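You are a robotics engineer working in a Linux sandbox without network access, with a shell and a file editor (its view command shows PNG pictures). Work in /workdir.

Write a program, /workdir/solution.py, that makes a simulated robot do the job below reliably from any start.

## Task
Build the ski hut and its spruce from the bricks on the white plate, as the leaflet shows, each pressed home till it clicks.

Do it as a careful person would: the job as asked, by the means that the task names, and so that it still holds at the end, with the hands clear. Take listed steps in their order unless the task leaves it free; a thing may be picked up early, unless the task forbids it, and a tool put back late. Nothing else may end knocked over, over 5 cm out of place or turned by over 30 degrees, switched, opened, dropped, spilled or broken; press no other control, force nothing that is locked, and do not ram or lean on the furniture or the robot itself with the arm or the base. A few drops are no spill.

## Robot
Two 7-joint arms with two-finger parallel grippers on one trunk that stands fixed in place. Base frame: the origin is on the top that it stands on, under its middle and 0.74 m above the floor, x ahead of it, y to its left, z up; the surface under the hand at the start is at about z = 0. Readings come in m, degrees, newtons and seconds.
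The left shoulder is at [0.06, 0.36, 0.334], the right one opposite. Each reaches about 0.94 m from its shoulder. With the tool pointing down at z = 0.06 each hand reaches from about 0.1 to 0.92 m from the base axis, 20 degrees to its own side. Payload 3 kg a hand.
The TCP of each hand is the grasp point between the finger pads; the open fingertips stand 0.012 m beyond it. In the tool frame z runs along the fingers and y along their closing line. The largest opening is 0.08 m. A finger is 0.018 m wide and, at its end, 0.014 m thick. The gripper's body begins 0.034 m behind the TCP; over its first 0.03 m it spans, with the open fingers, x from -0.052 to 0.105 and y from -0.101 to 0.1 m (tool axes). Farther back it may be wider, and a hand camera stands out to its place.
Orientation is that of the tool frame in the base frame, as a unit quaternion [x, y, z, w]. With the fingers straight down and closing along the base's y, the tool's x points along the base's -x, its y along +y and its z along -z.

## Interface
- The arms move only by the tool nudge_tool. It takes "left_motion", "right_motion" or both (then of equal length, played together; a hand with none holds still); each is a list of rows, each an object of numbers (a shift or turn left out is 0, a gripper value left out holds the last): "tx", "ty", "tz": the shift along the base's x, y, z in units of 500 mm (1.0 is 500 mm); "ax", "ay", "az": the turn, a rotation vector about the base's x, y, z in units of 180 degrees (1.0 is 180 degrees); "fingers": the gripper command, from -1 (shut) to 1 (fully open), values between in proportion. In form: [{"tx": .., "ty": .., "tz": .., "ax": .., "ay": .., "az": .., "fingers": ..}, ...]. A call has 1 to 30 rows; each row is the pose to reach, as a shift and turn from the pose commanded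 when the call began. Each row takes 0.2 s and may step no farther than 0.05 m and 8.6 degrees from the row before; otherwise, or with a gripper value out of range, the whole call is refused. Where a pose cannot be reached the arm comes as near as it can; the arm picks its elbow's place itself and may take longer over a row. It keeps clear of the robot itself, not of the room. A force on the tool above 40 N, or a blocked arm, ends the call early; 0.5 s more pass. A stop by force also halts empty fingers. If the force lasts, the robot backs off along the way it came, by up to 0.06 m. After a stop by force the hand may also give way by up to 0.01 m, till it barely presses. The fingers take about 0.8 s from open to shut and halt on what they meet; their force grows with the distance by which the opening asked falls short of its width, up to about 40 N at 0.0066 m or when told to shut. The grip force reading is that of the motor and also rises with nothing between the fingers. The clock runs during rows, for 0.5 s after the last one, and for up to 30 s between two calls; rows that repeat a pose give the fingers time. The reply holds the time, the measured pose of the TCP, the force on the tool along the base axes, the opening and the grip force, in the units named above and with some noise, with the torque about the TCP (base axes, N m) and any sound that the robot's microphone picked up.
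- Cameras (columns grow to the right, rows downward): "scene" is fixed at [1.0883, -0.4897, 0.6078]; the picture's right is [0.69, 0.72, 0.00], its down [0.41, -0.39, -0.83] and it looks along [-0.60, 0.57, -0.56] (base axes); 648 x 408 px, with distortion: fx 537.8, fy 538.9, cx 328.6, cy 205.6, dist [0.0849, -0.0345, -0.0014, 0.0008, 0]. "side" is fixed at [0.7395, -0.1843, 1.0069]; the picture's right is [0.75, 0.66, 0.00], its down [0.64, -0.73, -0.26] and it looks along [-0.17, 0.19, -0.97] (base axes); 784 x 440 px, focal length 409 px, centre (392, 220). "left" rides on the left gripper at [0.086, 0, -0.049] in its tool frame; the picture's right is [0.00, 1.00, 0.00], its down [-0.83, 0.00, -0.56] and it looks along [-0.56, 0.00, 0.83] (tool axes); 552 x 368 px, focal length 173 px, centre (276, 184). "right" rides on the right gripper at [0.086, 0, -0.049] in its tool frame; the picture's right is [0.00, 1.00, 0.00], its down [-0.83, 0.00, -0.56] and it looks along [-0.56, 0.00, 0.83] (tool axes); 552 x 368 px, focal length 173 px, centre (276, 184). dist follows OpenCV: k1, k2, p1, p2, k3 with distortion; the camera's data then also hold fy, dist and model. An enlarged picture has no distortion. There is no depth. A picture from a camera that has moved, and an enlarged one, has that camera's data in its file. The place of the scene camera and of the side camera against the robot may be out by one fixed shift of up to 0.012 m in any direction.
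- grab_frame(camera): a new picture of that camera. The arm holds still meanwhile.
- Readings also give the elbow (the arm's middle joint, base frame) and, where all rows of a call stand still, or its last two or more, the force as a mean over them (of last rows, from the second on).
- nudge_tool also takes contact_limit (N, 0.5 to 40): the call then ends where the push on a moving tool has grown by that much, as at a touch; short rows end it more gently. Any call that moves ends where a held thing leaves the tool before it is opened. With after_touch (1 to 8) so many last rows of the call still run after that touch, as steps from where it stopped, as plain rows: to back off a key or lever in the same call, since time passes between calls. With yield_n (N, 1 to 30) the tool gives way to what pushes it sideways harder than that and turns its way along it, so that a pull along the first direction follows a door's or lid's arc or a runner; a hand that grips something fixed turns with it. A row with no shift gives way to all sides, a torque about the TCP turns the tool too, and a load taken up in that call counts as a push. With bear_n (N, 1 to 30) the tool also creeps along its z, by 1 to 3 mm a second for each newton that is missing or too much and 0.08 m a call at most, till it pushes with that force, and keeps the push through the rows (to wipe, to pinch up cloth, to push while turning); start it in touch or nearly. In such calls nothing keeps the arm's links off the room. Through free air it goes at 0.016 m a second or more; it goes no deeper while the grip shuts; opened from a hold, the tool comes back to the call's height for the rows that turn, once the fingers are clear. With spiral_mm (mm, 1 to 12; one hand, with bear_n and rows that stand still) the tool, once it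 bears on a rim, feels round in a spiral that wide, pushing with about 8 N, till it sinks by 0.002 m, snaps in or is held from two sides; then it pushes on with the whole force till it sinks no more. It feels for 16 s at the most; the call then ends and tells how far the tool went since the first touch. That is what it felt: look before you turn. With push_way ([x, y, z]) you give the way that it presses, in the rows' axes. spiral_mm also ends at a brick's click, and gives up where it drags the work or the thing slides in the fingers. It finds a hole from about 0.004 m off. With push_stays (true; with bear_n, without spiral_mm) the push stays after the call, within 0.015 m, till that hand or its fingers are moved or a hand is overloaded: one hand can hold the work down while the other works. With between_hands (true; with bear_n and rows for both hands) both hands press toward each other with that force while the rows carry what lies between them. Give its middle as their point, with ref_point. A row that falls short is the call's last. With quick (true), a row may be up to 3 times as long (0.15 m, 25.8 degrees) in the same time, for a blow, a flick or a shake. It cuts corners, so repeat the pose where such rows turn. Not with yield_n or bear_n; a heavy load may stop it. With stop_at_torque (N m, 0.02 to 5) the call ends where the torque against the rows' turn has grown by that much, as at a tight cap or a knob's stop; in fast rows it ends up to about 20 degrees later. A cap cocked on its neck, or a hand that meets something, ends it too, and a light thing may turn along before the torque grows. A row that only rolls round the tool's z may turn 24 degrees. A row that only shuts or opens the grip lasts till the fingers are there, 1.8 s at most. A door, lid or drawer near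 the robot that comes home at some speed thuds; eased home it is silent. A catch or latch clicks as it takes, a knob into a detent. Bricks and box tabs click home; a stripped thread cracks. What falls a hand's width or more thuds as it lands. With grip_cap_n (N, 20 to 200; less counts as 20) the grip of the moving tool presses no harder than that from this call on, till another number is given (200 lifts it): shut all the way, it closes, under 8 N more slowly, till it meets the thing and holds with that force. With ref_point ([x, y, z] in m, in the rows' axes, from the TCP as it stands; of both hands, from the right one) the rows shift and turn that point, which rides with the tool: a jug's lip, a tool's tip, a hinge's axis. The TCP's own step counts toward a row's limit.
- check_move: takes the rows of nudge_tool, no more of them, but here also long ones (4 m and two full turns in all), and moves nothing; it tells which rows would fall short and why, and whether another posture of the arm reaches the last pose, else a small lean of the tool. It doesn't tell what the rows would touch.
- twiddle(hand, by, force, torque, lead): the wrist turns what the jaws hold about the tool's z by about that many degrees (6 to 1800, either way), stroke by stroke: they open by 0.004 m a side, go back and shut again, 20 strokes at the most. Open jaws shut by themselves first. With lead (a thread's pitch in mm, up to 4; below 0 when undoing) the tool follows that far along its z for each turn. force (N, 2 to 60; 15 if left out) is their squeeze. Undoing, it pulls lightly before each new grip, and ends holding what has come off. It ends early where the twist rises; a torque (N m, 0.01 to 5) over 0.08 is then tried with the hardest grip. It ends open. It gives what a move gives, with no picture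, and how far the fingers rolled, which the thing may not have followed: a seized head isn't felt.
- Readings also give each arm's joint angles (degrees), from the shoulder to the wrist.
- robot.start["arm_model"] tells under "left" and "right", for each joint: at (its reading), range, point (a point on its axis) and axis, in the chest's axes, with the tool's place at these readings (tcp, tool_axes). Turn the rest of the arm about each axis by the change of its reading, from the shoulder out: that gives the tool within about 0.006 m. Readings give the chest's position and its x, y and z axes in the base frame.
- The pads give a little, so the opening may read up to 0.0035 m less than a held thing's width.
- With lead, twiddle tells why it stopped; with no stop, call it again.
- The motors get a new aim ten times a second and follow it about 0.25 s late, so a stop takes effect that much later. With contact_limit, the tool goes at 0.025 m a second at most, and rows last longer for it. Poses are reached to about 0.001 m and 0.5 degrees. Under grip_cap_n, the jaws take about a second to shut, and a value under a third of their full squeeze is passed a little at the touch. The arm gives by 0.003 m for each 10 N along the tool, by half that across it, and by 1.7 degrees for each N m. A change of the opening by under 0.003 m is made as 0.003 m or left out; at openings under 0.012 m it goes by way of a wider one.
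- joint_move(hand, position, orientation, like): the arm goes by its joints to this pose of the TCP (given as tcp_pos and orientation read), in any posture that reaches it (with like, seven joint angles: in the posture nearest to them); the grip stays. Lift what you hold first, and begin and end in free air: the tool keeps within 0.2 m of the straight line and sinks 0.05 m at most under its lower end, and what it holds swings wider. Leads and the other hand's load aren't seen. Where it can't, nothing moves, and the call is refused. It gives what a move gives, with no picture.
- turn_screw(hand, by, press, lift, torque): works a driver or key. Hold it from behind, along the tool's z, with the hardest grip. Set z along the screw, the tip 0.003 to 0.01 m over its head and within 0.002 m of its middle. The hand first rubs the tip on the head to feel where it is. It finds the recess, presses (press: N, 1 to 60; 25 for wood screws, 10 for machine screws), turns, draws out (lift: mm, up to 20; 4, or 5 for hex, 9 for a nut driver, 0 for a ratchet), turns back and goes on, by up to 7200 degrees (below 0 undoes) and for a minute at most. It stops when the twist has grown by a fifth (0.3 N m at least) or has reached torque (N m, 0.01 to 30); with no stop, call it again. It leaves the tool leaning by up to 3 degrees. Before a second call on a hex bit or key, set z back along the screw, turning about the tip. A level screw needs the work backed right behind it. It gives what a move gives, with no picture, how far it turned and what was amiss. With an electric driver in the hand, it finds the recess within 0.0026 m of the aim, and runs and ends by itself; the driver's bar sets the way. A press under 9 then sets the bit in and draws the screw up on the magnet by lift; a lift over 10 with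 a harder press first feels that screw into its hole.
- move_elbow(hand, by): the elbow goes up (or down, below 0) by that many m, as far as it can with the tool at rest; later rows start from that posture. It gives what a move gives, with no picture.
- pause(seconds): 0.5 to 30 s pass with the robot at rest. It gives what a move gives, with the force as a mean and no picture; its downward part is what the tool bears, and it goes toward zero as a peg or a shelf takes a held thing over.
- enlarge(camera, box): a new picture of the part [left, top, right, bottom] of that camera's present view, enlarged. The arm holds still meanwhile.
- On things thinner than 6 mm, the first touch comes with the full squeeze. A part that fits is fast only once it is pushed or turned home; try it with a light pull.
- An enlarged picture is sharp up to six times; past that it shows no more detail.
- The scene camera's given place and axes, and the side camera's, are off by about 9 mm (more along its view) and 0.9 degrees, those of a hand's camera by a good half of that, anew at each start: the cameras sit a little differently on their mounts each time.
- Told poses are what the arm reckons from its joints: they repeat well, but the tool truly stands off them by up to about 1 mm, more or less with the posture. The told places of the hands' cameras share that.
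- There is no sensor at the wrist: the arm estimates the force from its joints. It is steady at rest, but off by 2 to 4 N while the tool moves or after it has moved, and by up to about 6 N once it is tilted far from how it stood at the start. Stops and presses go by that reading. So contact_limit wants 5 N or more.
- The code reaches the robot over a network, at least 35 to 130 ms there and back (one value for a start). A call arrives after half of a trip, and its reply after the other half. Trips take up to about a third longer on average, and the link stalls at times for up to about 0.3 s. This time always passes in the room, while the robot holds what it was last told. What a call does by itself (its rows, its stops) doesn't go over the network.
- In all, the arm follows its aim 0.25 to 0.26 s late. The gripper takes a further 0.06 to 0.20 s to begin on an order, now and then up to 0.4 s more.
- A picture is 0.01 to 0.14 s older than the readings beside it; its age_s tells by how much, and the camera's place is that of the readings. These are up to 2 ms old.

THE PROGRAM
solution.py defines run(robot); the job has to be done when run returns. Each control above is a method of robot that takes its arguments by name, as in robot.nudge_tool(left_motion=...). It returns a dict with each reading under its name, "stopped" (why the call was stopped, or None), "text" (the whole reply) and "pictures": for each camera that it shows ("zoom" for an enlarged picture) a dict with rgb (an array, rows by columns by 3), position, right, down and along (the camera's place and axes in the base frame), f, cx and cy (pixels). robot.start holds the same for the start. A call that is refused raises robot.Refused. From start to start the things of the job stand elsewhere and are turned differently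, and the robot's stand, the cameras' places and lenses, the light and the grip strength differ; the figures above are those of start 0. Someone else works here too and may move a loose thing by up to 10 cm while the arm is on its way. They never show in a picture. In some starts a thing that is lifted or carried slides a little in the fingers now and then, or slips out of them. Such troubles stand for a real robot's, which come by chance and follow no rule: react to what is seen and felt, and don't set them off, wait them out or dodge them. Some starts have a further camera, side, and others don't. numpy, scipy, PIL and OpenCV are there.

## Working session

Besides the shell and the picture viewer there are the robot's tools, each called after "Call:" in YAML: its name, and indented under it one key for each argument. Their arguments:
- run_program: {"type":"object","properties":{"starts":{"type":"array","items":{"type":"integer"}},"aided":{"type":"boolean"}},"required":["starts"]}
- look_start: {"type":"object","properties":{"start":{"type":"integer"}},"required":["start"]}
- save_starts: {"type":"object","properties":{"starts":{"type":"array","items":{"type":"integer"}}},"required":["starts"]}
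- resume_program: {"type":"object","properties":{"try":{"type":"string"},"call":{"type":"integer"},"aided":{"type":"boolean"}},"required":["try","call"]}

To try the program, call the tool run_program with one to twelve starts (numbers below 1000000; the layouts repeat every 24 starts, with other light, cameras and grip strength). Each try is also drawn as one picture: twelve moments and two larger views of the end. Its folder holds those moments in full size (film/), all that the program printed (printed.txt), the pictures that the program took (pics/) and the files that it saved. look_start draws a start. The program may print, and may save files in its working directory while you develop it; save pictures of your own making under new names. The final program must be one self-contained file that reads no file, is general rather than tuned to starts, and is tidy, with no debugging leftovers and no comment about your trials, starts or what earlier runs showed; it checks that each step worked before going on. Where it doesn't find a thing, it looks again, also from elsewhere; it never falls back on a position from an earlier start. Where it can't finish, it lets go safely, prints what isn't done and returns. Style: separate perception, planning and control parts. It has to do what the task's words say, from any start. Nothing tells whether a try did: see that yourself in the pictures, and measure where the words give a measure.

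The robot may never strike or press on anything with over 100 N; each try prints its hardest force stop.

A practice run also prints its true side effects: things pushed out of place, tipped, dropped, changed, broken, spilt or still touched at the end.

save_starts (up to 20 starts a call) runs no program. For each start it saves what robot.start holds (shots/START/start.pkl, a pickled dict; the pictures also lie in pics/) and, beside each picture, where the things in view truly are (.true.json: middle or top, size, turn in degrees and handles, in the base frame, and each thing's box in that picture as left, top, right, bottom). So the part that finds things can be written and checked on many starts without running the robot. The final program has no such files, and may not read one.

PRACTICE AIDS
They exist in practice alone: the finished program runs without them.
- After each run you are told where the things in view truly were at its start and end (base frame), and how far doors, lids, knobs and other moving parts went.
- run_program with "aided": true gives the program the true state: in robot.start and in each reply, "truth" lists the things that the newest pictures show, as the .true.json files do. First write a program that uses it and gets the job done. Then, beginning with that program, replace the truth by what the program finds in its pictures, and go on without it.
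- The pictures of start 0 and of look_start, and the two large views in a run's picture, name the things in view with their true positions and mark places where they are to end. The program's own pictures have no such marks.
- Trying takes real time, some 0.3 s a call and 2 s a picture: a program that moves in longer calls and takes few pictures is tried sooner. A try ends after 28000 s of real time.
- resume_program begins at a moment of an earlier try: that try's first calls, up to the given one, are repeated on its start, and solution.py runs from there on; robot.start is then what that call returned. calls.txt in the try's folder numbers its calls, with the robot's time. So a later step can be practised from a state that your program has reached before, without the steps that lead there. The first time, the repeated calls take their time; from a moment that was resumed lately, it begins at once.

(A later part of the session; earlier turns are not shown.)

```bash
cd /workdir && cat src/a_head.py src/b_parts.py src/c1_view.py
```

```text
"""Builds the ski hut and its spruce on the white plate, brick by brick, as the leaflet shows.

Perception fits wire models of the bricks to the hand cameras' pictures, planning chooses arms,
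grasps and paths that keep clear of the room, and control carries them out and checks each step.
Lengths are in metres, angles in radians; poses are 4x4 matrices in the base frame.
"""
import contextlib
import copy
import itertools
import math
import re
from dataclasses import dataclass

import cv2
import numpy as np
from scipy import ndimage
from scipy.optimize import least_squares
from scipy.spatial.transform import Rotation

MM = 0.001
DEG = math.pi / 180


# ======================================================================================
# Geometry
# ======================================================================================

def pose(position=(0, 0, 0), rotvec=(0, 0, 0)):
    matrix = np.eye(4)
    matrix[:3, :3] = cv2.Rodrigues(np.array(rotvec, float))[0]
    matrix[:3, 3] = position
    return matrix


def flat_pose(x, y, yaw, z=0.0):
    return pose((x, y, z), (0, 0, yaw))


def invert(matrix):
    result = np.eye(4)
    result[:3, :3] = matrix[:3, :3].T
    result[:3, 3] = -matrix[:3, :3].T @ matrix[:3, 3]
    return result


def apply(matrix, points):
    return np.asarray(points, float) @ matrix[:3, :3].T + matrix[:3, 3]


def rotvec_of(matrix):
    return Rotation.from_matrix(matrix[..., :3, :3]).as_rotvec()


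def yaw_of(matrix):
    return math.atan2(matrix[1, 0], matrix[0, 0])


def levelled(matrix, z=0.0):
    return flat_pose(*matrix[:2, 3], yaw_of(matrix), z)


def gap(a, b):
    """Distance and angle between two poses."""
    return np.linalg.norm(a[:3, 3] - b[:3, 3]), np.linalg.norm(rotvec_of(invert(a) @ b))


def shifted(matrix, shift):
    return pose(shift) @ matrix


def raised(matrix, height):
    return shifted(matrix, (0, 0, height))


def unit(vectors):
    vectors = np.asarray(vectors, float)
    return vectors / np.maximum(np.linalg.norm(vectors, axis=-1, keepdims=True), 1e-12)


def grid(*axes):
    return np.stack(np.meshgrid(*axes, indexing="ij"), -1).reshape(-1, len(axes))


FINGERS_DOWN = pose(rotvec=(0, math.pi, 0))


@dataclass
class Box:
    """A block given by the pose of its middle and its half sizes."""
    pose: np.ndarray
    half: np.ndarray

    @classmethod
    def between(cls, low, high, frame=np.eye(4)):
        low, high = np.array(low, float), np.array(high, float)
        return cls(frame @ pose((low + high) / 2), (high - low) / 2)

    def moved(self, frame):
        return Box(frame @ self.pose, self.half)

    def distance(self, points):
        """Signed distance of the points from the block."""
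        excess = np.abs((points - self.pose[:3, 3]) @ self.pose[:3, :3]) - self.half
        return np.linalg.norm(np.maximum(excess, 0), axis=-1) + np.minimum(excess.max(-1), 0)

    def hides(self, eye, points):
        """Whether the block lies between the eye and each of the points."""
        start = (eye - self.pose[:3, 3]) @ self.pose[:3, :3]
        way = (points - eye) @ self.pose[:3, :3]
        way = np.where(np.abs(way) < 1e-12, 1e-12, way)
        a, b = (-self.half - start) / way, (self.half - start) / way
        enter, leave = np.minimum(a, b).max(-1), np.maximum(a, b).min(-1)
        return (enter < leave) & (enter < 1) & (leave > 0)

    def corners(self):
        return apply(self.pose, grid(*[(-h, h) for h in self.half]))


class Post(Box):
    """The upright cylinder that fills a block."""

    def distance(self, points):
        local = points - self.pose[:3, 3]
        excess = np.stack([np.hypot(local[..., 0], local[..., 1]), np.abs(local[..., 2])], -1) - self.half[1:]
        return np.linalg.norm(np.maximum(excess, 0), axis=-1) + np.minimum(excess.max(-1), 0)


# ======================================================================================
# The bricks and the leaflet's steps
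# ======================================================================================

PITCH = 16 * MM
BRICK_HEIGHT, PLATE_HEIGHT, LIP_HEIGHT = 19.2 * MM, 6.4 * MM, 7.0 * MM
STUD_HEIGHT, STUD_RADIUS, STUD_BORE = 4.1 * MM, 4.65 * MM, 2.82 * MM
PLAY = 0.25 * MM            # by how much a brick's wall stands inside its grid cell
SKIN = 0.2 * MM             # how deep a line of sight must cut into a solid to be blocked


class Shape:
    """A kind of brick. Its frame sits in the middle of its underside; a slope falls toward +x."""

    def __init__(self, name, length, width, height, turns):
        self.name, self.height, self.turns = name, height, turns
        self.half = np.array([length, width]) * PITCH / 2 - PLAY
        self.block = Box.between((*-self.half, 0), (*self.half, height))
        self.bulk = Box.between((*-self.half, 0), (*self.half, height + STUD_HEIGHT))
        self.studs = grid((np.arange(length) - (length - 1) / 2) * PITCH,
                          (np.arange(width) - (width - 1) / 2) * PITCH, [height])
        x, y = self.half
        profile = [(-x, 0), (x, 0), (x, height), (-x, height)]
        if name == "slope":
            profile[2:3] = [(x, LIP_HEIGHT), (0, height)]
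            self.studs = self.studs[self.studs[:, 0] < 0]
        sides = list(zip(profile, profile[1:] + profile[:1]))
        self.edges = [((a, s, b), (c, s, d)) for (a, b), (c, d) in sides for s in (-y, y)]
        self.edges += [((a, -y, b), (a, y, b)) for a, b in profile]
        normals = [unit((d - b, 0, a - c)) for (a, b), (c, d) in sides] + [(0, 1, 0), (0, -1, 0)]
        if name == "round":
            rim = np.arange(24) * 15 * DEG
            normals = [(math.cos(a), math.sin(a), 0) for a in rim] + [(0, 0, 1), (0, 0, -1)]
            self.corners = np.array([(x * math.cos(a), x * math.sin(a), z) for a in rim for z in (0, height)])
            self.edges = []
        else:
            self.corners = np.array([(a, s, b) for a, b in profile for s in (-y, y)])
        self.normals = np.array(normals, float)
        self.offsets = (self.corners @ self.normals.T).max(0)
        self.crown = self._crown()
        walls = self.crown[self.crown[:, 2] <= height]
        self.skin = np.concatenate([self.crown, *(walls * (1, 1, share) for share in (0, 0.33, 0.67))])

    def _crown(self):
        """Points all over the upper side, studs included: what a hand from above would meet."""
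        points = grid(*[np.linspace(-h, h, 2 * round(h / (6 * MM)) + 1) for h in self.half], [self.height])
        if self.name == "slope":
            points[:, 2] -= np.maximum(points[:, 0], 0) / self.half[0] * (self.height - LIP_HEIGHT)
        if self.name == "round":
            points[:, :2] /= np.maximum(1, np.linalg.norm(points[:, :2], axis=1, keepdims=True) / self.half[0])
        rim = np.array([(1, 0, 0), (0, 1, 0), (-1, 0, 0), (0, -1, 0)]) * STUD_RADIUS + (0, 0, STUD_HEIGHT)
        return np.concatenate([points, (self.studs[:, None] + rim).reshape(-1, 3)])

    def alike(self, frame):
        """The poses in which a brick of this shape looks as it does in `frame`."""
        return [frame @ flat_pose(0, 0, 2 * math.pi * k / self.turns) for k in range(self.turns)]

    def wire(self, eye, spacing):
        """Points on the edges as seen from the eye, their directions, and which are on studs."""
        pieces = [line(a, b, spacing) for a, b in self.edges]
        if self.name == "round":
            pieces += [circle((0, 0, z), self.half[0], spacing) for z in (0, self.height)]
            pieces += flanks((0, 0, 0), self.half[0], self.height, eye, spacing)
        on_body = sum(len(points) for points, _ in pieces)
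        rings = [circle((0, 0, z), radius, spacing) for z, radius in
                 ((STUD_HEIGHT, STUD_RADIUS), (STUD_HEIGHT, STUD_BORE), (0, STUD_RADIUS))]
        for stud in self.studs:
            pieces += [(points + stud, ways) for points, ways in rings]
            pieces += flanks(stud, STUD_RADIUS, STUD_HEIGHT, eye, spacing)
        points, ways = (np.concatenate(column) for column in zip(*pieces))
        return points, ways, np.arange(len(points)) >= on_body

    def hides(self, eye, points):
        """Whether the body or a stud lies between the eye and each point (all in the brick's frame)."""
        way = points - eye
        hidden = np.zeros(len(points), bool)
        near = np.flatnonzero(self.bulk.hides(eye, points))
        way = way[near]
        rate = way @ self.normals.T
        rate = np.where(np.abs(rate) < 1e-12, 1e-12, rate)
        cut = (self.offsets - SKIN - self.normals @ eye) / rate
        enter, leave = np.where(rate < 0, cut, 0).max(1), np.where(rate > 0, cut, 1).min(1)
        blocked = enter < leave
        rise = np.where(np.abs(way[:, 2]) < 1e-12, 1e-12, way[:, 2])
        cuts = (self.height + np.array([[0], [STUD_HEIGHT - SKIN]]) - eye[2]) / rise
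        first, last = np.maximum(cuts.min(0), 0), np.minimum(cuts.max(0), 1)
        towards = self.studs[:, :2] - eye[:2]
        square = np.maximum((way[:, :2] ** 2).sum(1), 1e-12)[:, None]
        along = way[:, :2] @ towards.T
        closest = np.clip(along / square, first[:, None], last[:, None])
        miss = (towards ** 2).sum(1) - 2 * closest * along + closest ** 2 * square
        hidden[near] = blocked | ((first < last) & (miss < (STUD_RADIUS - SKIN) ** 2).any(1))
        return hidden


def line(a, b, spacing):
    a, b = np.array(a, float), np.array(b, float)
    count = max(1, round(np.linalg.norm(b - a) / spacing))
    return a + ((np.arange(count) + 0.5) / count)[:, None] * (b - a), np.tile(unit(b - a), (count, 1))


def circle(centre, radius, spacing):
    count = 4 * max(1, round(math.pi * radius / spacing / 2))
    angles = (np.arange(count) + 0.5) * 2 * math.pi / count
    cos, sin, zero = np.cos(angles), np.sin(angles), np.zeros(count)
    return centre + radius * np.stack([cos, sin, zero], 1), np.stack([-sin, cos, zero], 1)


def flanks(foot, radius, height, eye, spacing):
    """The two outline edges of an upright cylinder."""
    dx, dy = eye[0] - foot[0], eye[1] - foot[1]
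    spread = math.acos(min(1.0, radius / max(math.hypot(dx, dy), 1e-9)))
    feet = [np.add(foot, (radius * math.cos(a), radius * math.sin(a), 0))
            for a in (math.atan2(dy, dx) - spread, math.atan2(dy, dx) + spread)]
    return [line(a, a + (0, 0, height), spacing) for a in feet]


BASE = Shape("base plate", 8, 6, PLATE_HEIGHT, turns=2)
LONG = Shape("2x4", 4, 2, BRICK_HEIGHT, turns=2)
SQUARE = Shape("2x2", 2, 2, BRICK_HEIGHT, turns=4)
SLOPE = Shape("slope", 2, 2, BRICK_HEIGHT, turns=1)
ROUND = Shape("round", 2, 2, BRICK_HEIGHT, turns=4)
FLAT = Shape("flat 2x2", 2, 2, PLATE_HEIGHT, turns=4)
SHAPES = (LONG, SQUARE, SLOPE, ROUND, FLAT)


@dataclass(eq=False)
class Brick:
    shape: Shape
    colour: str
    pose: np.ndarray

    def __str__(self):
        return f"{self.colour} {self.shape.name}"

    def like(self, other):
        return self.shape is other.shape and self.colour == other.colour

    def moved(self, frame):
        return Brick(self.shape, self.colour, frame @ self.pose)

    @property
    def bulk(self):
        return self.shape.bulk.moved(self.pose)


def alone(brick):
    """A model that holds just this brick, in its own frame."""
    return [Brick(brick.shape, brick.colour, np.eye(4))]


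def seat(shape, colour, x, y, layer, turn=0):
    """A brick at its place on the plate: x and y in studs from the plate's middle, turn in degrees."""
    return Brick(shape, colour, flat_pose(x * PITCH, y * PITCH, turn * DEG, PLATE_HEIGHT + layer * BRICK_HEIGHT))


STEPS = {                   # by the leaflet's numbers; step 1 is the plate itself
    2: [seat(LONG, "brown", -2, 1, 0)],
    3: [seat(SQUARE, "brown", -3, -1, 0), seat(SQUARE, "yellow", -1, -1, 0)],
    4: [seat(LONG, "brown", -3, 0, 1, 90), seat(LONG, "brown", -1, 0, 1, 90)],
    5: [seat(SLOPE, "red", -3, 1, 2, 180), seat(SLOPE, "red", -1, 1, 2)],
    6: [seat(SLOPE, "red", -3, -1, 2, 180), seat(SLOPE, "red", -1, -1, 2)],
    7: [seat(FLAT, "white", -2, -1, 3), seat(SQUARE, "grey", -2, 1, 3)],
    8: [seat(ROUND, "brown", 3, 0, 0)],
    9: [seat(LONG, "green", 3, 0, 1, 90)],
    10: [seat(SLOPE, "green", 3, -1, 2, -90), seat(SLOPE, "green", 3, 1, 2, 90)],
    11: [seat(SQUARE, "green", 3, 0, 3)],
}
SEATS = [brick for step in STEPS.values() for brick in step]
PLATE = Brick(BASE, "white", np.eye(4))


# ======================================================================================
# Perception: pictures and the fitting of wire models
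# ======================================================================================

def camera_pose(picture):
    """The camera's frame as the robot tells it: x right, y down, z along the view."""
    camera = np.eye(4)
    axes = np.array([picture["right"], picture["down"], picture["along"]], float).T
    camera[:3, :3] = Rotation.from_matrix(axes).as_matrix()
    camera[:3, 3] = picture["position"]
    return camera


class View:
    """A picture, its pinhole camera, and the blocks of the robot's own hand that screen part of it."""

    def __init__(self, rgb, camera, focal, centre, screens=()):
        self.rgb, self.camera, self.focal, self.centre = rgb, camera, focal, np.array(centre, float)
        self.screens = list(screens)
        self.size = np.array(rgb.shape[1::-1])
        self._tensor = None

    @staticmethod
    def of(picture, correction=np.eye(4), screens=()):
        rgb, focal = np.ascontiguousarray(picture["rgb"], np.uint8), picture["f"]
        centre = np.array([picture["cx"], picture["cy"]]) - 0.5
        if "dist" in picture:
            ideal = np.array([[focal, 0, centre[0]], [0, focal, centre[1]], [0, 0, 1]])
            real = ideal.copy()
            real[1, 1] = picture.get("fy", focal)
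            rgb = cv2.undistort(rgb, real, np.array(picture["dist"], float), None, ideal)
        return View(rgb, camera_pose(picture) @ correction, focal, centre, screens)

    @property
    def eye(self):
        return self.camera[:3, 3]

    def project(self, points):
        local = (np.asarray(points) - self.eye) @ self.camera[:3, :3]
        return self.centre + self.focal * local[..., :2] / np.maximum(local[..., 2:], 1e-4)

    def shows(self, points, border=2):
        pixels = self.project(points)
        return ((pixels >= border) & (pixels <= self.size - 1 - border)).all(-1)

    def pixel_size(self, point):
        """How wide a pixel is at that point."""
        return (point - self.eye) @ self.camera[:3, 2] / self.focal

    def flatten(self, corner, across, down, size):
        """The picture laid onto a plane, given by its first pixel and the steps to the next ones."""
        lens = np.array([[self.focal, 0, self.centre[0]], [0, self.focal, self.centre[1]], [0, 0, 1]])
        mapping = lens @ self.camera[:3, :3].T @ np.array([across, down, corner - self.eye]).T
        return cv2.warpPerspective(self.rgb, mapping, tuple(int(n) for n in size),
                                   flags=cv2.INTER_LINEAR | cv2.WARP_INVERSE_MAP, borderMode=cv2.BORDER_REPLICATE)

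    def from_above(self, middle, half, pixel):
        """The view turned to look straight down, with the level of `middle` at a true scale."""
        count = 2 * np.ceil(np.broadcast_to(half, 2) / pixel).astype(int) + 1
        corner = middle + np.array([-(count[0] // 2), count[1] // 2, 0]) * pixel
        rgb = self.flatten(corner, (pixel, 0, 0), (0, -pixel, 0), count)
        centre = (self.eye - corner)[:2] * (1, -1) / pixel
        return View(rgb, pose(self.eye, (math.pi, 0, 0)), (self.eye[2] - middle[2]) / pixel, centre)

    def on_level(self, pixels, level):
        pixels = np.asarray(pixels, float)
        rays = np.concatenate([(pixels - self.centre) / self.focal, np.ones(pixels.shape[:-1] + (1,))], -1)
        rays = rays @ self.camera[:3, :3].T
        return self.eye + rays * (level - self.eye[2]) / rays[..., 2:]

    @property
    def tensor(self):
        """Products of the colour gradients (xx, xy, yy), in units of the picture's grain."""
        if self._tensor is None:
            image = cv2.GaussianBlur(self.rgb.astype(np.float32), (0, 0), 0.8)
            gx, gy = (cv2.Scharr(image, -1, dx, 1 - dx, scale=1 / 32) for dx in (1, 0))
            tensor = np.stack([(gx * gx).sum(2), (gx * gy).sum(2), (gy * gy).sum(2)], 2)
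            grain = np.percentile((tensor[..., 0] + tensor[..., 2])[::3, ::3], 35)
            self._tensor = tensor / np.float32(np.clip(grain, 0.4, 6.0))
        return self._tensor


def edge_strength(tensor, normal):
    """How strongly the colour changes along the normals, and how strongly across them."""
    nx, ny = normal[..., 0], normal[..., 1]
    through = np.maximum(tensor[..., 0] * nx * nx + 2 * tensor[..., 1] * nx * ny + tensor[..., 2] * ny * ny, 0)
    return np.sqrt(through), np.sqrt(np.maximum(tensor[..., 0] + tensor[..., 2] - through, 0))


def edge_credit(through, across):
    """0 to 1: how clearly there is an edge that runs the expected way."""
    excess = np.maximum(through - 1.5 * across - 1.0, 0)
    return excess / (excess + 2.5)


@dataclass
class Wire:
    """Sample points of a model's visible edges, in the model's frame."""
    points: np.ndarray
    ways: np.ndarray
    on_stud: np.ndarray
    in_sight: float = 1.0       # the share of the edges that face the eye which the picture shows

    @staticmethod
    def of(model, frame, view, screens=(), spacing=1.6 * MM):
        """`model` is a list of bricks in `frame`; `screens` are bricks or blocks that may hide it."""
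        eye = apply(invert(frame), view.eye)
        pieces = []
        for brick in model:
            points, ways, on_stud = brick.shape.wire(apply(invert(brick.pose), eye), spacing)
            pieces.append((apply(brick.pose, points), ways @ brick.pose[:3, :3].T, on_stud))
        wire = Wire(*(np.concatenate(column) for column in zip(*pieces)))
        wire = wire.only(np.abs((unit(wire.points - eye) * wire.ways).sum(1)) < 0.94).behind(model, eye)
        facing = len(wire.points)
        wire = wire.only(view.shows(apply(frame, wire.points), border=4))
        wire = wire.behind([screen.moved(invert(frame)) for screen in [*screens, *view.screens]], eye)
        wire.in_sight = len(wire.points) / max(facing, 1)
        return wire

    def only(self, chosen):
        return Wire(self.points[chosen], self.ways[chosen], self.on_stud[chosen])

    def behind(self, screens, eye):
        """What is left to see behind the screens."""
        wire = self
        for screen in screens:
            wire = wire.only(~hides(screen, eye, wire.points))
        return wire

    def draw(self, frame, view):
        """Where the points fall in the view, and the edges' normals there."""
        pixels = view.project(apply(frame, self.points))
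        along = unit(view.project(apply(frame, self.points + 0.1 * MM * self.ways)) - pixels)
        return pixels, along[:, ::-1] * (1, -1)


def hides(screen, eye, points):
    if isinstance(screen, Box):
        return screen.hides(eye, points)
    inward = invert(screen.pose)
    return screen.shape.hides(apply(inward, eye), apply(inward, points))


def nearest_edges(view, pixels, normals, reach):
    """For each pixel, the offset along its normal to the likeliest edge, and that edge's credit."""
    span = int(math.ceil(reach)) + 1
    steps = np.arange(-span, span + 1)
    spots = (pixels[:, None] + normals[:, None] * steps[:, None]).astype(np.float32)
    through, across = edge_strength(cv2.remap(view.tensor, spots, None, cv2.INTER_LINEAR), normals[:, None])
    before, here, after = through[:, :-2], through[:, 1:-1], through[:, 2:]
    credit = edge_credit(here, across[:, 1:-1]) * ((here >= before) & (here > after))
    offset = steps[1:-1] + 0.5 * (after - before) / np.maximum(2 * here - before - after, 1e-6)
    best = (credit * here ** 0.3 * np.exp(-np.minimum((offset / reach) ** 2, 9))).argmax(1)
    rows = np.arange(len(pixels))
    return np.clip(offset[rows, best], -span, span), credit[rows, best]


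def pixel_slopes(view, points, normals):
    """How far each point's picture moves along its normal as the point moves in space."""
    local = (points - view.eye) @ view.camera[:3, :3]
    depth = local[:, 2:]
    slopes = np.hstack([normals, -(normals * local[:, :2]).sum(1, keepdims=True) / depth])
    return (slopes * view.focal / depth) @ view.camera[:3, :3].T


@dataclass
class Fit:
    pose: np.ndarray
    wire: Wire
    support: np.ndarray         # for each point of the wire, 0 to 1: how well the picture bears it out

    def share(self, chosen=slice(None)):
        return float(self.support[chosen].mean()) if self.support[chosen].size else 0.0

    @property
    def quality(self):
        """0 to 1: how well studs and body are borne out; with few points in sight, either counts for less."""
        groups = self.wire.on_stud, ~self.wire.on_stud
        weights = [min(group.sum(), 20) for group in groups]
        return sum(weight * self.share(group) for weight, group in zip(weights, groups)) / max(sum(weights), 20)


ON_TABLE = np.array([1.0, 1.0, 1.5 * MM, 0.2 * DEG, 0.2 * DEG, 9.0])


def refine(view, model, start, screens=(), freedom=ON_TABLE, reaches=(1.6, 1.2, 0.8, 0.6, 0.45, 0.35), axes=np.eye(3)):
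    """Moves the model from `start` onto the picture's edges.

    `freedom` is the spread that its shifts along and turns about `axes` may have; `reaches` are
    the distances in mm within which edges are sought, round by round.
    """
    frame, moved = start.copy(), np.zeros(6)
    scale = view.pixel_size(start[:3, 3])
    for turn, reach in enumerate(reaches):
        if turn in (0, 3):
            wire = Wire.of(model, frame, view, screens, spacing=max(1.6 * MM, 3 * scale))
            if len(wire.points) < 12:
                return Fit(frame, wire, np.zeros(len(wire.points)))
        reach = max(reach * MM / scale, 1.3)
        pixels, normals = wire.draw(frame, view)
        offset, credit = nearest_edges(view, pixels, normals, reach)
        points = apply(frame, wire.points)
        slopes = pixel_slopes(view, points, normals)
        slopes = np.hstack([slopes @ axes, np.cross(points - frame[:3, 3], slopes) @ axes])
        step = np.zeros(6)
        for _ in range(4):
            weight = 0.3 * credit / (1 + ((offset - slopes @ step) / (0.45 * reach)) ** 2) ** 2
            step = np.linalg.solve(slopes.T @ (slopes * weight[:, None]) + np.diag(freedom ** -2),
                                   slopes.T @ (weight * offset) - moved * freedom ** -2)
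        moved += step
        frame[:3, 3] += axes @ step[:3]
        frame[:3, :3] = pose(rotvec=axes @ step[3:])[:3, :3] @ frame[:3, :3]
    return Fit(frame, wire, support_of(view, wire, frame))


def support_of(view, wire, frame):
    if not len(wire.points):
        return np.zeros(0)
    tolerance = max(0.45 * MM / view.pixel_size(frame[:3, 3]), 1.2)
    offset, credit = nearest_edges(view, *wire.draw(frame, view), tolerance)
    return np.minimum(1.6 * credit, 1) * np.exp(-(offset / tolerance) ** 4)


class EdgeMaps:
    """A view's edges, sorted by direction and spread a little, for trying many places at once."""
    BINS = 12

    def __init__(self, view, spread=1.0):
        self.view = view
        angles = np.arange(self.BINS) * math.pi / self.BINS
        self.maps = []
        for angle in angles:
            normal = np.array([math.cos(angle), math.sin(angle)], np.float32)
            credit = cv2.GaussianBlur(edge_credit(*edge_strength(view.tensor, normal)), (0, 0), spread)
            self.maps.append(credit - 0.6 * cv2.blur(credit, (9, 9)))

    def best_shift(self, wire, frame, reach):
        """The shift of the wire's picture, within `reach` pixels, that meets most edges, and its score."""
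        pixels, normals = wire.draw(frame, self.view)
        bins = np.rint(np.arctan2(normals[:, 1], normals[:, 0]) * self.BINS / math.pi).astype(int) % self.BINS
        corner = np.rint(pixels).astype(int) - reach
        inside = ((corner >= 0) & (corner + 2 * reach < self.view.size)).all(1)
        scores = np.zeros((2, 2 * reach + 1, 2 * reach + 1), np.float32)
        for (x, y), direction, group in zip(corner[inside], bins[inside], wire.on_stud[inside].astype(int)):
            scores[group] += self.maps[direction][y:y + 2 * reach + 1, x:x + 2 * reach + 1]
        counts = np.maximum(np.bincount(wire.on_stud, minlength=2), 20)
        total = scores[0] / counts[0] + scores[1] / counts[1]
        y, x = np.unravel_index(total.argmax(), total.shape)
        return np.array([x - reach, y - reach]), float(total[y, x])


def search(view, model, guesses, reach, screens=(), pixel=0.7 * MM, keep=1):
    """Slides each guessed pose over the level by up to `reach`; gives the best as (score, pose)."""
    corners = np.concatenate([brick.bulk.moved(guess).corners() for brick in model for guess in guesses])
    middle = (corners.min(0) + corners.max(0)) / 2
    if view.eye[2] < corners[:, 2].max() + 5 * MM:
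        middle[2] = corners[:, 2].min()
    shadow = view.on_level(view.project(corners), middle[2])
    half = np.minimum(np.abs(shadow - middle).max(0)[:2], 0.16) + reach + 4 * MM
    maps = EdgeMaps(view.from_above(middle, half, pixel))
    found = []
    for guess in guesses:
        wire = Wire.of(model, guess, view, screens, spacing=3 * MM)
        shift, score = maps.best_shift(wire, guess, int(reach / pixel))
        found.append((score, shifted(guess, (shift[0] * pixel, -shift[1] * pixel, 0))))
    return sorted(found, key=lambda entry: -entry[0])[:keep]
```

```bash
cd /workdir && cat src/c2_room.py src/c3_bricks.py src/f_site.py
```

```text
# ======================================================================================
# Perception: what stands in the way
# ======================================================================================

AREA = ((-0.15, -0.75), (1.25, 0.85))       # the part of the base plane that is searched
LEAFLET_SIZE, LEAFLET_LEAN = (0.42, 0.297), 30 * DEG
LEAFLET_PRINT = """
.####.......................
.####.......................
.+..++.+..#+.++#+.+.#++..+#.
..+++.............+.....+...
..+....##..+#+...###...+#...
.++++..++...+#+..+#+...##...
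..+++..+++...++..++++..+++..
............................
+...+++.+.#+...#+...+##...#.
.++.....+....+....+.........
.+#+...++...++...+++#+.++#+.
.###...##...###+.####.+###+.
.++++..+++..++++.+++#..++#+.
...+..........+....++.......
....+#....+........+++......
..+.#....+##+......###+##...
.++++...+#####.....###+##...
.####+..+#####.....#+#+##...
.++++.....++#......#+#+##...
...+........+......++++++...
"""


def outline(view, solids, grow=0):
    """A mask of the pixels that the bricks or blocks cover."""
    mask = np.zeros(view.rgb.shape[:2], np.uint8)
    for solid in solids:
        if isinstance(solid, Box):
            corners = surface_points([solid], 0.1)
        else:
            corners = apply(solid.pose, np.vstack([solid.shape.corners, solid.shape.crown]))
        corners = corners[(corners - view.eye) @ view.camera[:3, 2] > 0.01]
        if len(corners) > 2:
            cv2.fillConvexPoly(mask, cv2.convexHull(np.rint(view.project(corners)).astype(np.int32)), 1)
    return cv2.dilate(mask, np.ones((2 * grow + 1,) * 2, np.uint8)) > 0


def stack_levels(views, layers, levels, cell):
    """Lays one value picture per view onto each level; gives the sums as (level, x, y)."""
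    xs, ys = (np.arange(low, high, cell) for low, high in zip(*AREA))
    volume = np.zeros((len(levels), len(xs), len(ys)), np.float32)
    for view, layer in zip(views, layers):
        for k, level in enumerate(levels):
            pixels = view.project(grid(xs, ys, [level])).reshape(len(xs), len(ys), 2).astype(np.float32)
            volume[k] += cv2.remap(layer.astype(np.float32), pixels.clip(-9, 9999), None, cv2.INTER_LINEAR)
    return volume


def find_leaflet(views):
    """The pose of the middle of the leaflet's foot (y points behind it), found by the pattern of its print."""
    cell = 7.5 * MM
    ink = np.array([[{".": 0, "+": 0.5, "#": 1}[c] for c in row] for row in LEAFLET_PRINT.split()])
    weights = (ink - ink.mean()).ravel() / np.abs(ink - ink.mean()).sum()
    rows, columns = ink.shape
    up = (rows - 0.5 - np.arange(rows)) * LEAFLET_SIZE[1] / rows
    sideways = (np.arange(columns) + 0.5 - columns / 2) * LEAFLET_SIZE[0] / columns
    spots = grid(up * math.sin(LEAFLET_LEAN), sideways)[:, ::-1]
    spot_level = np.repeat(np.arange(rows), columns)
    layers = []
    for view in views:
        bright = cv2.GaussianBlur(view.rgb.min(2).astype(np.float32), (0, 0), 1.5) + 5
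        paper = cv2.morphologyEx(bright, cv2.MORPH_CLOSE, np.ones((35, 35), np.uint8))
        pale = cv2.blur(view.rgb.min(2) / (view.rgb.max(2) + 1.0), (25, 25)) > 0.62
        dark = np.minimum(1 - bright / paper, 0.6)
        layers.append((dark - cv2.blur(dark, (45, 45))) * pale * ~outline(view, view.screens, 3))
    volume = stack_levels(views, layers, 0.005 + up * math.cos(LEAFLET_LEAN), cell)
    pad = int(0.3 / cell)
    padded, (nx, ny) = np.pad(volume, ((0, 0), (pad, pad), (pad, pad))), volume.shape[1:]

    def turned(yaw):
        return spots @ flat_pose(0, 0, yaw)[:2, :2].T / cell

    def coarse(yaw):
        scores = np.zeros((nx, ny), np.float32)
        for (i, j), k, weight in zip(np.rint(turned(yaw)).astype(int) + pad, spot_level, weights):
            scores += np.float32(weight) * padded[k, i:i + nx, j:j + ny]
        return scores.max(), *np.unravel_index(scores.argmax(), scores.shape), yaw

    def fine(i, j, yaw):
        return weights @ ndimage.map_coordinates(volume, [spot_level, *(turned(yaw) + (i, j)).T], order=1), i, j, yaw

    best = max(coarse(yaw) for yaw in np.arange(0, 360, 4) * DEG)
    steps = np.linspace(-1, 1, 7)
    _, i, j, yaw = max(fine(*(best[1:] + step)) for step in grid(steps, steps, 3 * DEG * steps))
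    return flat_pose(AREA[0][0] + i * cell, AREA[0][1] + j * cell, yaw)


def leaflet_blocks(foot):
    """The leaning sheet and the stand behind it."""
    (width, length), half = LEAFLET_SIZE, LEAFLET_SIZE[0] / 2 + 5 * MM
    sheet = foot @ pose((0, 0, 5 * MM), (-LEAFLET_LEAN, 0, 0))
    return [Box.between((-half, -3 * MM, -0.01), (half, 0.02, length + 5 * MM), sheet),
            Box.between((-width / 2, 0.1, 0), (width / 2, 0.2, 0.14), foot)]


def find_bins(views, screens):
    """Blocks round whatever stands on the table and is blue from every side."""
    cell, height, flare = 0.008, 0.115, 0.009
    masks, blue = [~outline(view, [*view.screens, *screens], 3) for view in views], []
    for view, mask in zip(views, masks):
        r, g, b = np.moveaxis(view.rgb.astype(np.float32), 2, 0)
        found = cv2.morphologyEx(np.uint8((b > 1.7 * r + 8) & (b > 1.15 * g)), cv2.MORPH_OPEN, np.ones((3, 3), np.uint8))
        found = cv2.morphologyEx(found, cv2.MORPH_CLOSE, np.ones((9, 9), np.uint8))
        for contour in cv2.findContours(found, cv2.RETR_EXTERNAL, cv2.CHAIN_APPROX_SIMPLE)[0]:
            cv2.fillConvexPoly(found, cv2.convexHull(contour), 1)
        blue.append(found * mask)
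    votes, seen = (stack_levels(views, layers, (0.005, 0.05, 0.09), cell) for layers in (blue, masks))
    labels, count = ndimage.label((votes >= 0.7 * seen - 0.05).all(0) & (votes.sum(0) > 3.5))
    blocks = []
    for label in range(1, count + 1):
        cells = np.argwhere(labels == label)
        if len(cells) >= 30:
            middle, size, angle = cv2.minAreaRect((cells * cell + AREA[0]).astype(np.float32))
            blocks.append(Box(flat_pose(*middle, angle * DEG, height / 2), np.array([*size, height]) / 2 + (flare, flare, 0)))
    return blocks


# ======================================================================================
# Perception: finding and naming the bricks
# ======================================================================================

KINDS = {(seat.shape, seat.colour) for seat in SEATS}
TRUSTED, PASSABLE = 0.58, 0.4       # the least quality of a fit that names a brick, and of one that follows a known one


def log_colour(rgb):
    """Brightness, redness and blueness, on a scale where a change of the light is a shift."""
    r, g, b = np.moveaxis(np.log(np.asarray(rgb, np.float32) + 6), -1, 0)
    return np.stack([(r + g + b) / 3, r - g, b - g], -1)


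class TableMap:
    """A wide picture laid onto the table: where something lies that hasn't the wood's colour."""
    CELL = 2.5 * MM

    def __init__(self, view, screens):
        middle, half = np.array([*view.eye[:2], 0.01]), min(0.55, 1.45 * view.eye[2] + 0.05)
        self.view = view.from_above(middle, half, self.CELL)
        free = np.repeat(np.uint8(255) * ~outline(view, [*screens, *view.screens], grow=2)[..., None], 3, 2)
        free[[0, -1]] = free[:, [0, -1]] = 0
        self.seen = View(free, view.camera, view.focal, view.centre).from_above(middle, half, self.CELL).rgb[..., 0] > 250
        self.colour = log_colour(cv2.GaussianBlur(self.view.rgb, (0, 0), 0.8))
        self.wood = self._wood()
        light, tint = self.colour[..., 0], np.linalg.norm(self.colour[..., 1:] - self.wood[1:], axis=2)
        rough = cv2.blur(np.abs(light - cv2.GaussianBlur(light, (0, 0), 2)), (5, 5))
        wooden = np.float32(self.seen & (tint < 0.085) & (rough < 0.035) & (light < self.wood[0] + 0.55))
        weight = cv2.blur(wooden, (71, 71))
        ground = (cv2.blur(self.colour * wooden[..., None], (71, 71)) + 0.01 * self.wood) / (weight[..., None] + 0.01)
        self.contrast = self.colour - ground
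        self.on_table = cv2.blur(wooden, (37, 37)) > 0.33 * np.maximum(cv2.blur(np.float32(self.seen), (37, 37)), 0.4)
        odd = np.hypot(np.linalg.norm(self.contrast[..., 1:], axis=2) / 0.1, np.maximum(self.contrast[..., 0], 0) / 0.5)
        self.odd = self.seen & (odd > 1)

    def _wood(self):
        """The commonest dull yellow colour."""
        colours = self.colour[self.seen]
        edges = np.arange(-0.6, 0.61, 0.02)
        counts = ndimage.gaussian_filter(np.histogram2d(colours[:, 1], colours[:, 2], (edges, edges))[0], 2)
        expected = np.exp(-((grid(edges[:-1], edges[:-1]) - (0.08, -0.24)) ** 2).sum(1) / 0.15 ** 2 / 2)
        tint = grid(edges[:-1], edges[:-1])[(counts.ravel() * expected).argmax()] + 0.01
        alike = colours[np.linalg.norm(colours[:, 1:] - tint, axis=1) < 0.08]
        return np.median(alike, 0) if len(alike) else np.array([5.0, *tint])

    def is_bare(self, brick, seen=0.9):
        """Whether the map shows at least that share of the brick's place, and nothing but wood there."""
        patch = outline(self.view, [brick])
        return patch.sum() > 60 and self.seen[patch].mean() > seen and self.odd[patch & self.seen].mean() < 0.2

    def explain(self, solids):
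        self.odd &= ~outline(self.view, solids, grow=3)

    def spots(self):
        """Yields the middles of unexplained patches that could be bricks, the plainest first."""
        untried, seen = np.uint8(self.on_table), np.maximum(cv2.blur(np.float32(self.seen), (41, 41)), 0.1)
        while True:
            odd = np.float32(self.odd)
            share = cv2.blur(odd, (11, 11)) - 1.3 * cv2.blur(odd, (41, 41)) / seen
            _, peak, _, pixel = cv2.minMaxLoc(cv2.GaussianBlur(share, (0, 0), 1.5) * untried)
            if peak < 0.3:
                return
            cv2.circle(untried, pixel, 9, 0, -1)
            yield self.view.on_level(pixel, 0.01)

    def assembly_guesses(self, model, frame):
        """Poses within 0.15 m of `frame` where the model's outline covers what isn't wood, the likeliest first."""
        evidence, found = np.where(self.seen, np.float32(self.odd), np.float32(0.4)), []
        rows, columns = np.indices(evidence.shape)
        places = self.view.on_level(np.dstack([columns, rows]), 0.01)
        near = np.linalg.norm(places[..., :2] - frame[:2, 3], axis=2) < 0.15
        window = self.view.from_above(np.array([*frame[:2, 3], 0.01]), 0.13, self.CELL)
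        for yaw in np.arange(0, 360, 8) * DEG:
            bricks = [brick.moved(flat_pose(*frame[:2, 3], yaw)) for brick in model]
            inside, around = outline(window, bricks), outline(window, bricks, grow=5)
            template = inside / inside.sum() - 0.7 * (around & ~inside) / (around & ~inside).sum()
            scores = cv2.filter2D(evidence, -1, np.float32(template)) * near
            found.append((scores.max(), flat_pose(*places.reshape(-1, 3)[scores.argmax(), :2], yaw)))
        guesses = []
        for _, guess in sorted(found, key=lambda entry: -entry[0]):
            if not any(np.all(np.less(gap(guess, other), (0.012, 10 * DEG))) for other in guesses):
                guesses.append(guess)
        return guesses

    def plate_guesses(self):
        """Poses of pale patches with about the plate's size, the likeliest first."""
        pale = self.seen & (self.contrast @ (1 / 0.4, -1 / 0.25, 1 / 0.12) > 0.8)
        pale = cv2.morphologyEx(np.uint8(pale), cv2.MORPH_CLOSE, np.ones((5, 5), np.uint8))
        pale = cv2.morphologyEx(pale, cv2.MORPH_OPEN, cv2.getStructuringElement(cv2.MORPH_ELLIPSE, (17, 17)))
        guesses = []
        for contour in cv2.findContours(pale, cv2.RETR_EXTERNAL, cv2.CHAIN_APPROX_NONE)[0]:
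            middle, size, angle = cv2.minAreaRect(contour)
            misfit = np.abs(np.sort(size)[::-1] * self.CELL - 2 * BASE.half).sum()
            if misfit < 0.07:
                yaw = -(angle + (0 if size[0] > size[1] else 90)) * DEG
                guesses.append((misfit, flat_pose(*self.view.on_level(middle, 0.01)[:2], yaw)))
        return [guess for _, guess in sorted(guesses, key=lambda entry: entry[0])]


def colour_of(view, brick, screens=()):
    """The name of the brick's colour, judged against the wood round it."""
    inside = ndimage.binary_erosion(outline(view, [brick]), iterations=2) & ~outline(view, screens)
    margin = int(0.02 / view.pixel_size(brick.pose[:3, 3]))
    around = outline(view, [brick], margin) & ~outline(view, [brick, *screens], margin // 4)
    if inside.sum() < 20 or around.sum() < 20:
        return None
    colours = log_colour(view.rgb[inside]) - np.median(log_colour(view.rgb[around]), 0)
    vivid = np.linalg.norm(colours[:, 1:] - (-0.08, 0.24), axis=1)
    light, red, blue = np.median(colours[vivid >= np.median(vivid)], 0)
    if red < -0.4:
        return "green"
    if red > 0.75:
        return "red"
    if blue < -0.45:
        return "yellow"
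    if red > 0.08:
        return "brown"
    return "white" if brick.shape is FLAT else "grey"


def identify(view, spot, screens=(), shapes=SHAPES, reach=0.016):
    """The upright brick that lies near the spot and in full sight, or None."""
    best, best_quality = None, TRUSTED
    for shape in shapes:
        model = [Brick(shape, "", np.eye(4))]
        guesses = [flat_pose(*spot[:2], yaw) for yaw in np.arange(0, 360 / shape.turns, 7.5) * DEG]
        for _, guess in search(view, model, guesses, reach + (PITCH if shape is LONG else 0), screens, keep=3):
            fit = refine(view, model, guess, screens)
            quality = fit.quality + (0.04 if shape is LONG else 0)
            if quality > best_quality:
                colour = colour_of(view, Brick(shape, "", fit.pose), screens)
                if (shape, colour) in KINDS:
                    best = Brick(shape, colour, levelled(fit.pose)) if fit.wire.in_sight > 0.8 else None
                    best_quality = quality
    return best


def locate(view, model, guess, reach, swing, screens=(), freedom=ON_TABLE, depths=(0,)):
    """The best fit of the model within `reach` of the guess, turned by `swing` at most, at one of the `depths` behind it."""
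    radius = max(np.linalg.norm(brick.bulk.corners()[:, :2], axis=1).max() for brick in model)
    count, away = math.ceil(swing * radius / (2 * MM)), unit(guess[:3, 3] - view.eye)
    guesses = [shifted(guess, depth * away) @ flat_pose(0, 0, yaw)
               for yaw in np.linspace(-swing, swing, 2 * count + 1) for depth in depths]
    fits = [refine(view, model, start, screens, freedom)
            for _, start in search(view, model, guesses, reach, screens, keep=3)]
    return max(fits, key=lambda fit: fit.quality)


UNCALIBRATED = np.array([1.0, 1.0, 8 * MM, 1.5 * DEG, 1.5 * DEG, 9.0])          # the plate's freedom before a camera is calibrated
RESTING = np.array([1.0, 1.0, 3 * MM, 1.5 * DEG, 1.5 * DEG, 9.0])               # that of a brick on top of studs
IN_HAND = np.array([5 * MM, 1 * MM, 1 * MM, 0.4 * DEG, 2 * DEG, 0.6 * DEG])     # that of a held brick, in the tool frame


def locate_bare_plate(view, guess, swing):
    """The fit of the plate in the picture of a camera whose place is still in doubt, or None."""
    fit = locate(view, [PLATE], guess, 0.016, swing, freedom=UNCALIBRATED, depths=np.arange(-24, 25, 6) * MM)
    for _ in range(2):
        fit = refine(view, [PLATE], fit.pose, freedom=UNCALIBRATED)
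    return fit if fit.quality > TRUSTED and is_sound(view, [PLATE], fit) else None


def is_sound(view, model, fit, screens=()):
    """Whether a fit is borne out by the outlines, and wouldn't be clearly better a row of studs away."""
    def outline_support(frame):
        wire = Wire.of(model, frame, view, screens, spacing=3 * MM)
        return support_of(view, wire, frame)[~wire.on_stud]

    own, *rivals = (outline_support(fit.pose @ pose(step)) for step in grid((0, -PITCH, PITCH), (0, -PITCH, PITCH), [0]))
    evidence = (own - PASSABLE).sum()
    return fit.quality > PASSABLE and evidence > 0 and all((rival - PASSABLE).sum() < 1.2 * evidence + 3 for rival in rivals)


def locate_held(view, tool, load, screens):
    """The best fit of a held brick, given in the tool frame, that may have slid or turned between the pads."""
    model, start = alone(load), tool @ load.pose
    wire, reach = Wire.of(model, start, view, screens, spacing=3 * MM), 0.7 * MM / view.pixel_size(start[:3, 3])
    slides = grid(np.arange(-10, 10.1, 2) * MM, np.arange(-6, 10.1, 2) * MM, np.arange(-24, 25, 4) * DEG)
    frames = [tool @ pose((x, 0, z), (0, pitch, 0)) @ load.pose for x, z, pitch in slides] if len(wire.points) else []
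    merits = [nearest_edges(view, *wire.draw(frame, view), reach)[1].mean() for frame in frames]
    starts = [start, *(start @ pose((x, 0, 0)) for x in (-PITCH, PITCH)), *(frames[k] for k in np.argsort(merits)[-6:])]
    fits = [refine(view, model, start, screens, IN_HAND, axes=tool[:3, :3]) for start in starts]
    return max(fits, key=lambda fit: fit.quality + 0.02 * (fit is fits[0]))


def calibrate(sightings, plate):
    """The error of a hand camera's mount, the plate's pose and the misfit that is left.

    Each sighting is the camera's pose as told, and the plate's pose as seen in the camera's frame.
    """
    corners = grid(*[(-h, h) for h in BASE.half], [PLATE_HEIGHT])

    def misfits(x):
        for camera, seen in sightings:
            a = apply(invert(camera @ pose(x[:3], x[3:6])) @ flat_pose(*x[6:]), corners)
            b = apply(seen, corners)
            yield (a[:, :2] / a[:, 2:] * b[:, 2:] - b[:, :2]).ravel() / (1 + 30 * b[0, 2] ** 2)

    def residuals(x):
        return np.concatenate([x[:3] / (6 * MM), x[3:6] / (0.8 * DEG), *(m / (0.2 * MM) for m in misfits(x))])

    start = [0, 0, 0, 0, 0, 0, *plate[:2, 3], yaw_of(plate)]
    x = least_squares(residuals, start, loss="soft_l1", x_scale=[MM] * 3 + [0.01] * 3 + [MM, MM, 0.01]).x
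    return pose(x[:3], x[3:6]), flat_pose(*x[6:]), max(np.abs(m).max() for m in misfits(x))


# ======================================================================================
# What is known about the site
# ======================================================================================

class Site:
    """The robot's picture of its table: the plate, the bricks on and off it, and what stands around."""

    def __init__(self, chains):
        self.chains = chains
        self.fixtures = fixtures(chains.values())
        self.furniture = []
        self.plate = None
        self.plate_in_doubt = False
        self.built = []         # the seats that are filled, in the plate's frame
        self.loose = []
        self.ground = []        # points where bricks were seen lying: the table is sound between them
        self.working = None     # the arm that is out over the table; the other one is parked

    def rest_pose(self, side):
        shoulder = self.chains[side].shoulder
        return tool_pose((0.40, shoulder[1] + math.copysign(0.12, shoulder[1]), 0.42), 0)

    def model(self):
        """The plate with what is built on it, in the plate's frame."""
        return [PLATE, *self.built]

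    def assembly(self):
        return [] if self.plate is None else [brick.moved(self.plate) for brick in self.model()]

    def safe_height(self):
        """The height at which a hand with a brick passes over all that is built, wherever that stands."""
        return max(brick.pose[2, 3] + brick.shape.height for brick in [*self.model(), *self.loose]) + 0.04

    def surplus(self, brick):
        """By how many the known loose bricks of this kind outnumber its open seats."""
        return sum(brick.like(other) for other in self.loose) - sum(brick.like(seat) for seat in self.open_seats())

    def open_seats(self):
        return [seat for seat in SEATS if seat not in self.built]

    def missing(self):
        """The open seats of a kind of which too few loose bricks are known."""
        return [seat for seat in self.open_seats() if self.surplus(seat) < 0]

    def within_reach(self, point):
        return any(math.dist(point[:2], chain.shoulder[:2]) < 0.95 for chain in self.chains.values())

    def note(self, brick):
        """Enters a brick that was just seen, in place of any that was thought to lie there."""
        self.loose = [other for other in self.loose if gap(other.pose, brick.pose)[0] > 0.024] + [brick]
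        self.ground.append(brick.pose[:2, 3])

    def surroundings(self, without=None):
        """For each arm, what it has to keep clear of while the other one is parked."""
        bricks = self.assembly() + [brick for brick in self.loose if brick is not without]
        around = {}
        for side, other in itertools.permutations(self.chains):
            chain, rest = self.chains[other], self.rest_pose(other)
            hand = apply(rest, [(0, -0.06, -0.06), (0, 0.06, -0.06), (0.07, 0, -0.06), (0, 0, -0.02)])
            balls = np.vstack([chain.balls(chain.solve(rest)[0])[0], hand]), np.append(chain.ball_radius, [0.06] * 4)
            axes = np.array([c.shoulder[:2] for c in self.chains.values()])
            around[side] = Surroundings(self.chains[side], self.fixtures + self.furniture, (*balls, axes), bricks)
        return around

    def on_ground(self, spots):
        """Which of the points lie where the table is known to be."""
        hull = cv2.convexHull(np.float32(self.ground))
        return np.array([cv2.pointPolygonTest(hull, (float(x), float(y)), True) > -1 * MM for x, y, _ in spots], bool)

    def clearance(self, points, without=None):
        """How far the points are from the nearest brick, and from the nearest big block."""
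        bricks = [brick.bulk for brick in self.assembly() + self.loose if brick is not without]
        return [np.min([block.distance(points) for block in blocks], 0) for blocks in (bricks, self.fixtures + self.furniture)]

    def free_spots(self, without=None):
        """Places on the table, as (x, y), with room to set a brick down."""
        spots = grid(*[np.arange(low, high, 0.03) for low, high in zip(np.min(self.ground, 0), np.max(self.ground, 0))], [0.01])
        return spots[self.on_ground(spots) & (np.minimum(*self.clearance(spots, without)) > 0.055), :2]

    def slide_ends(self, brick):
        """The poses to which a brick can be slid in a straight line, the handiest first."""
        skin, ends = surface_points([brick.bulk], 0.011), []
        least = min(4 * MM, np.min(self.clearance(skin, brick)) - 0.5 * MM)
        for angle in np.arange(0, 360, 15) * DEG:
            shifts = np.outer(np.arange(1, 19) * 0.01, (math.cos(angle), math.sin(angle), 0))
            spots = brick.bulk.pose[:3, 3] + shifts
            free = self.on_ground(spots) & (np.min(self.clearance(skin + shifts[:, None], brick), (0, 2)) > least)
            to_bricks, to_blocks = self.clearance(spots, brick)
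            spans = np.array([np.linalg.norm((spots - chain.shoulder)[:, :2], axis=1) for chain in self.chains.values()])
            strain = np.abs(spans - 0.54).min(0) - 0.16
            costs = np.maximum([(0.055 - to_bricks) / 0.03, (0.15 - to_blocks) / 0.07, strain / 0.08], 0).sum(0)
            ends += [(cost + 2 * np.linalg.norm(shift), shifted(brick.pose, shift))
                     for cost, shift, ok in zip(costs, shifts, np.cumprod(free)) if ok][2::2]
        return [end for _, end in sorted(ends, key=lambda entry: entry[0])]
```

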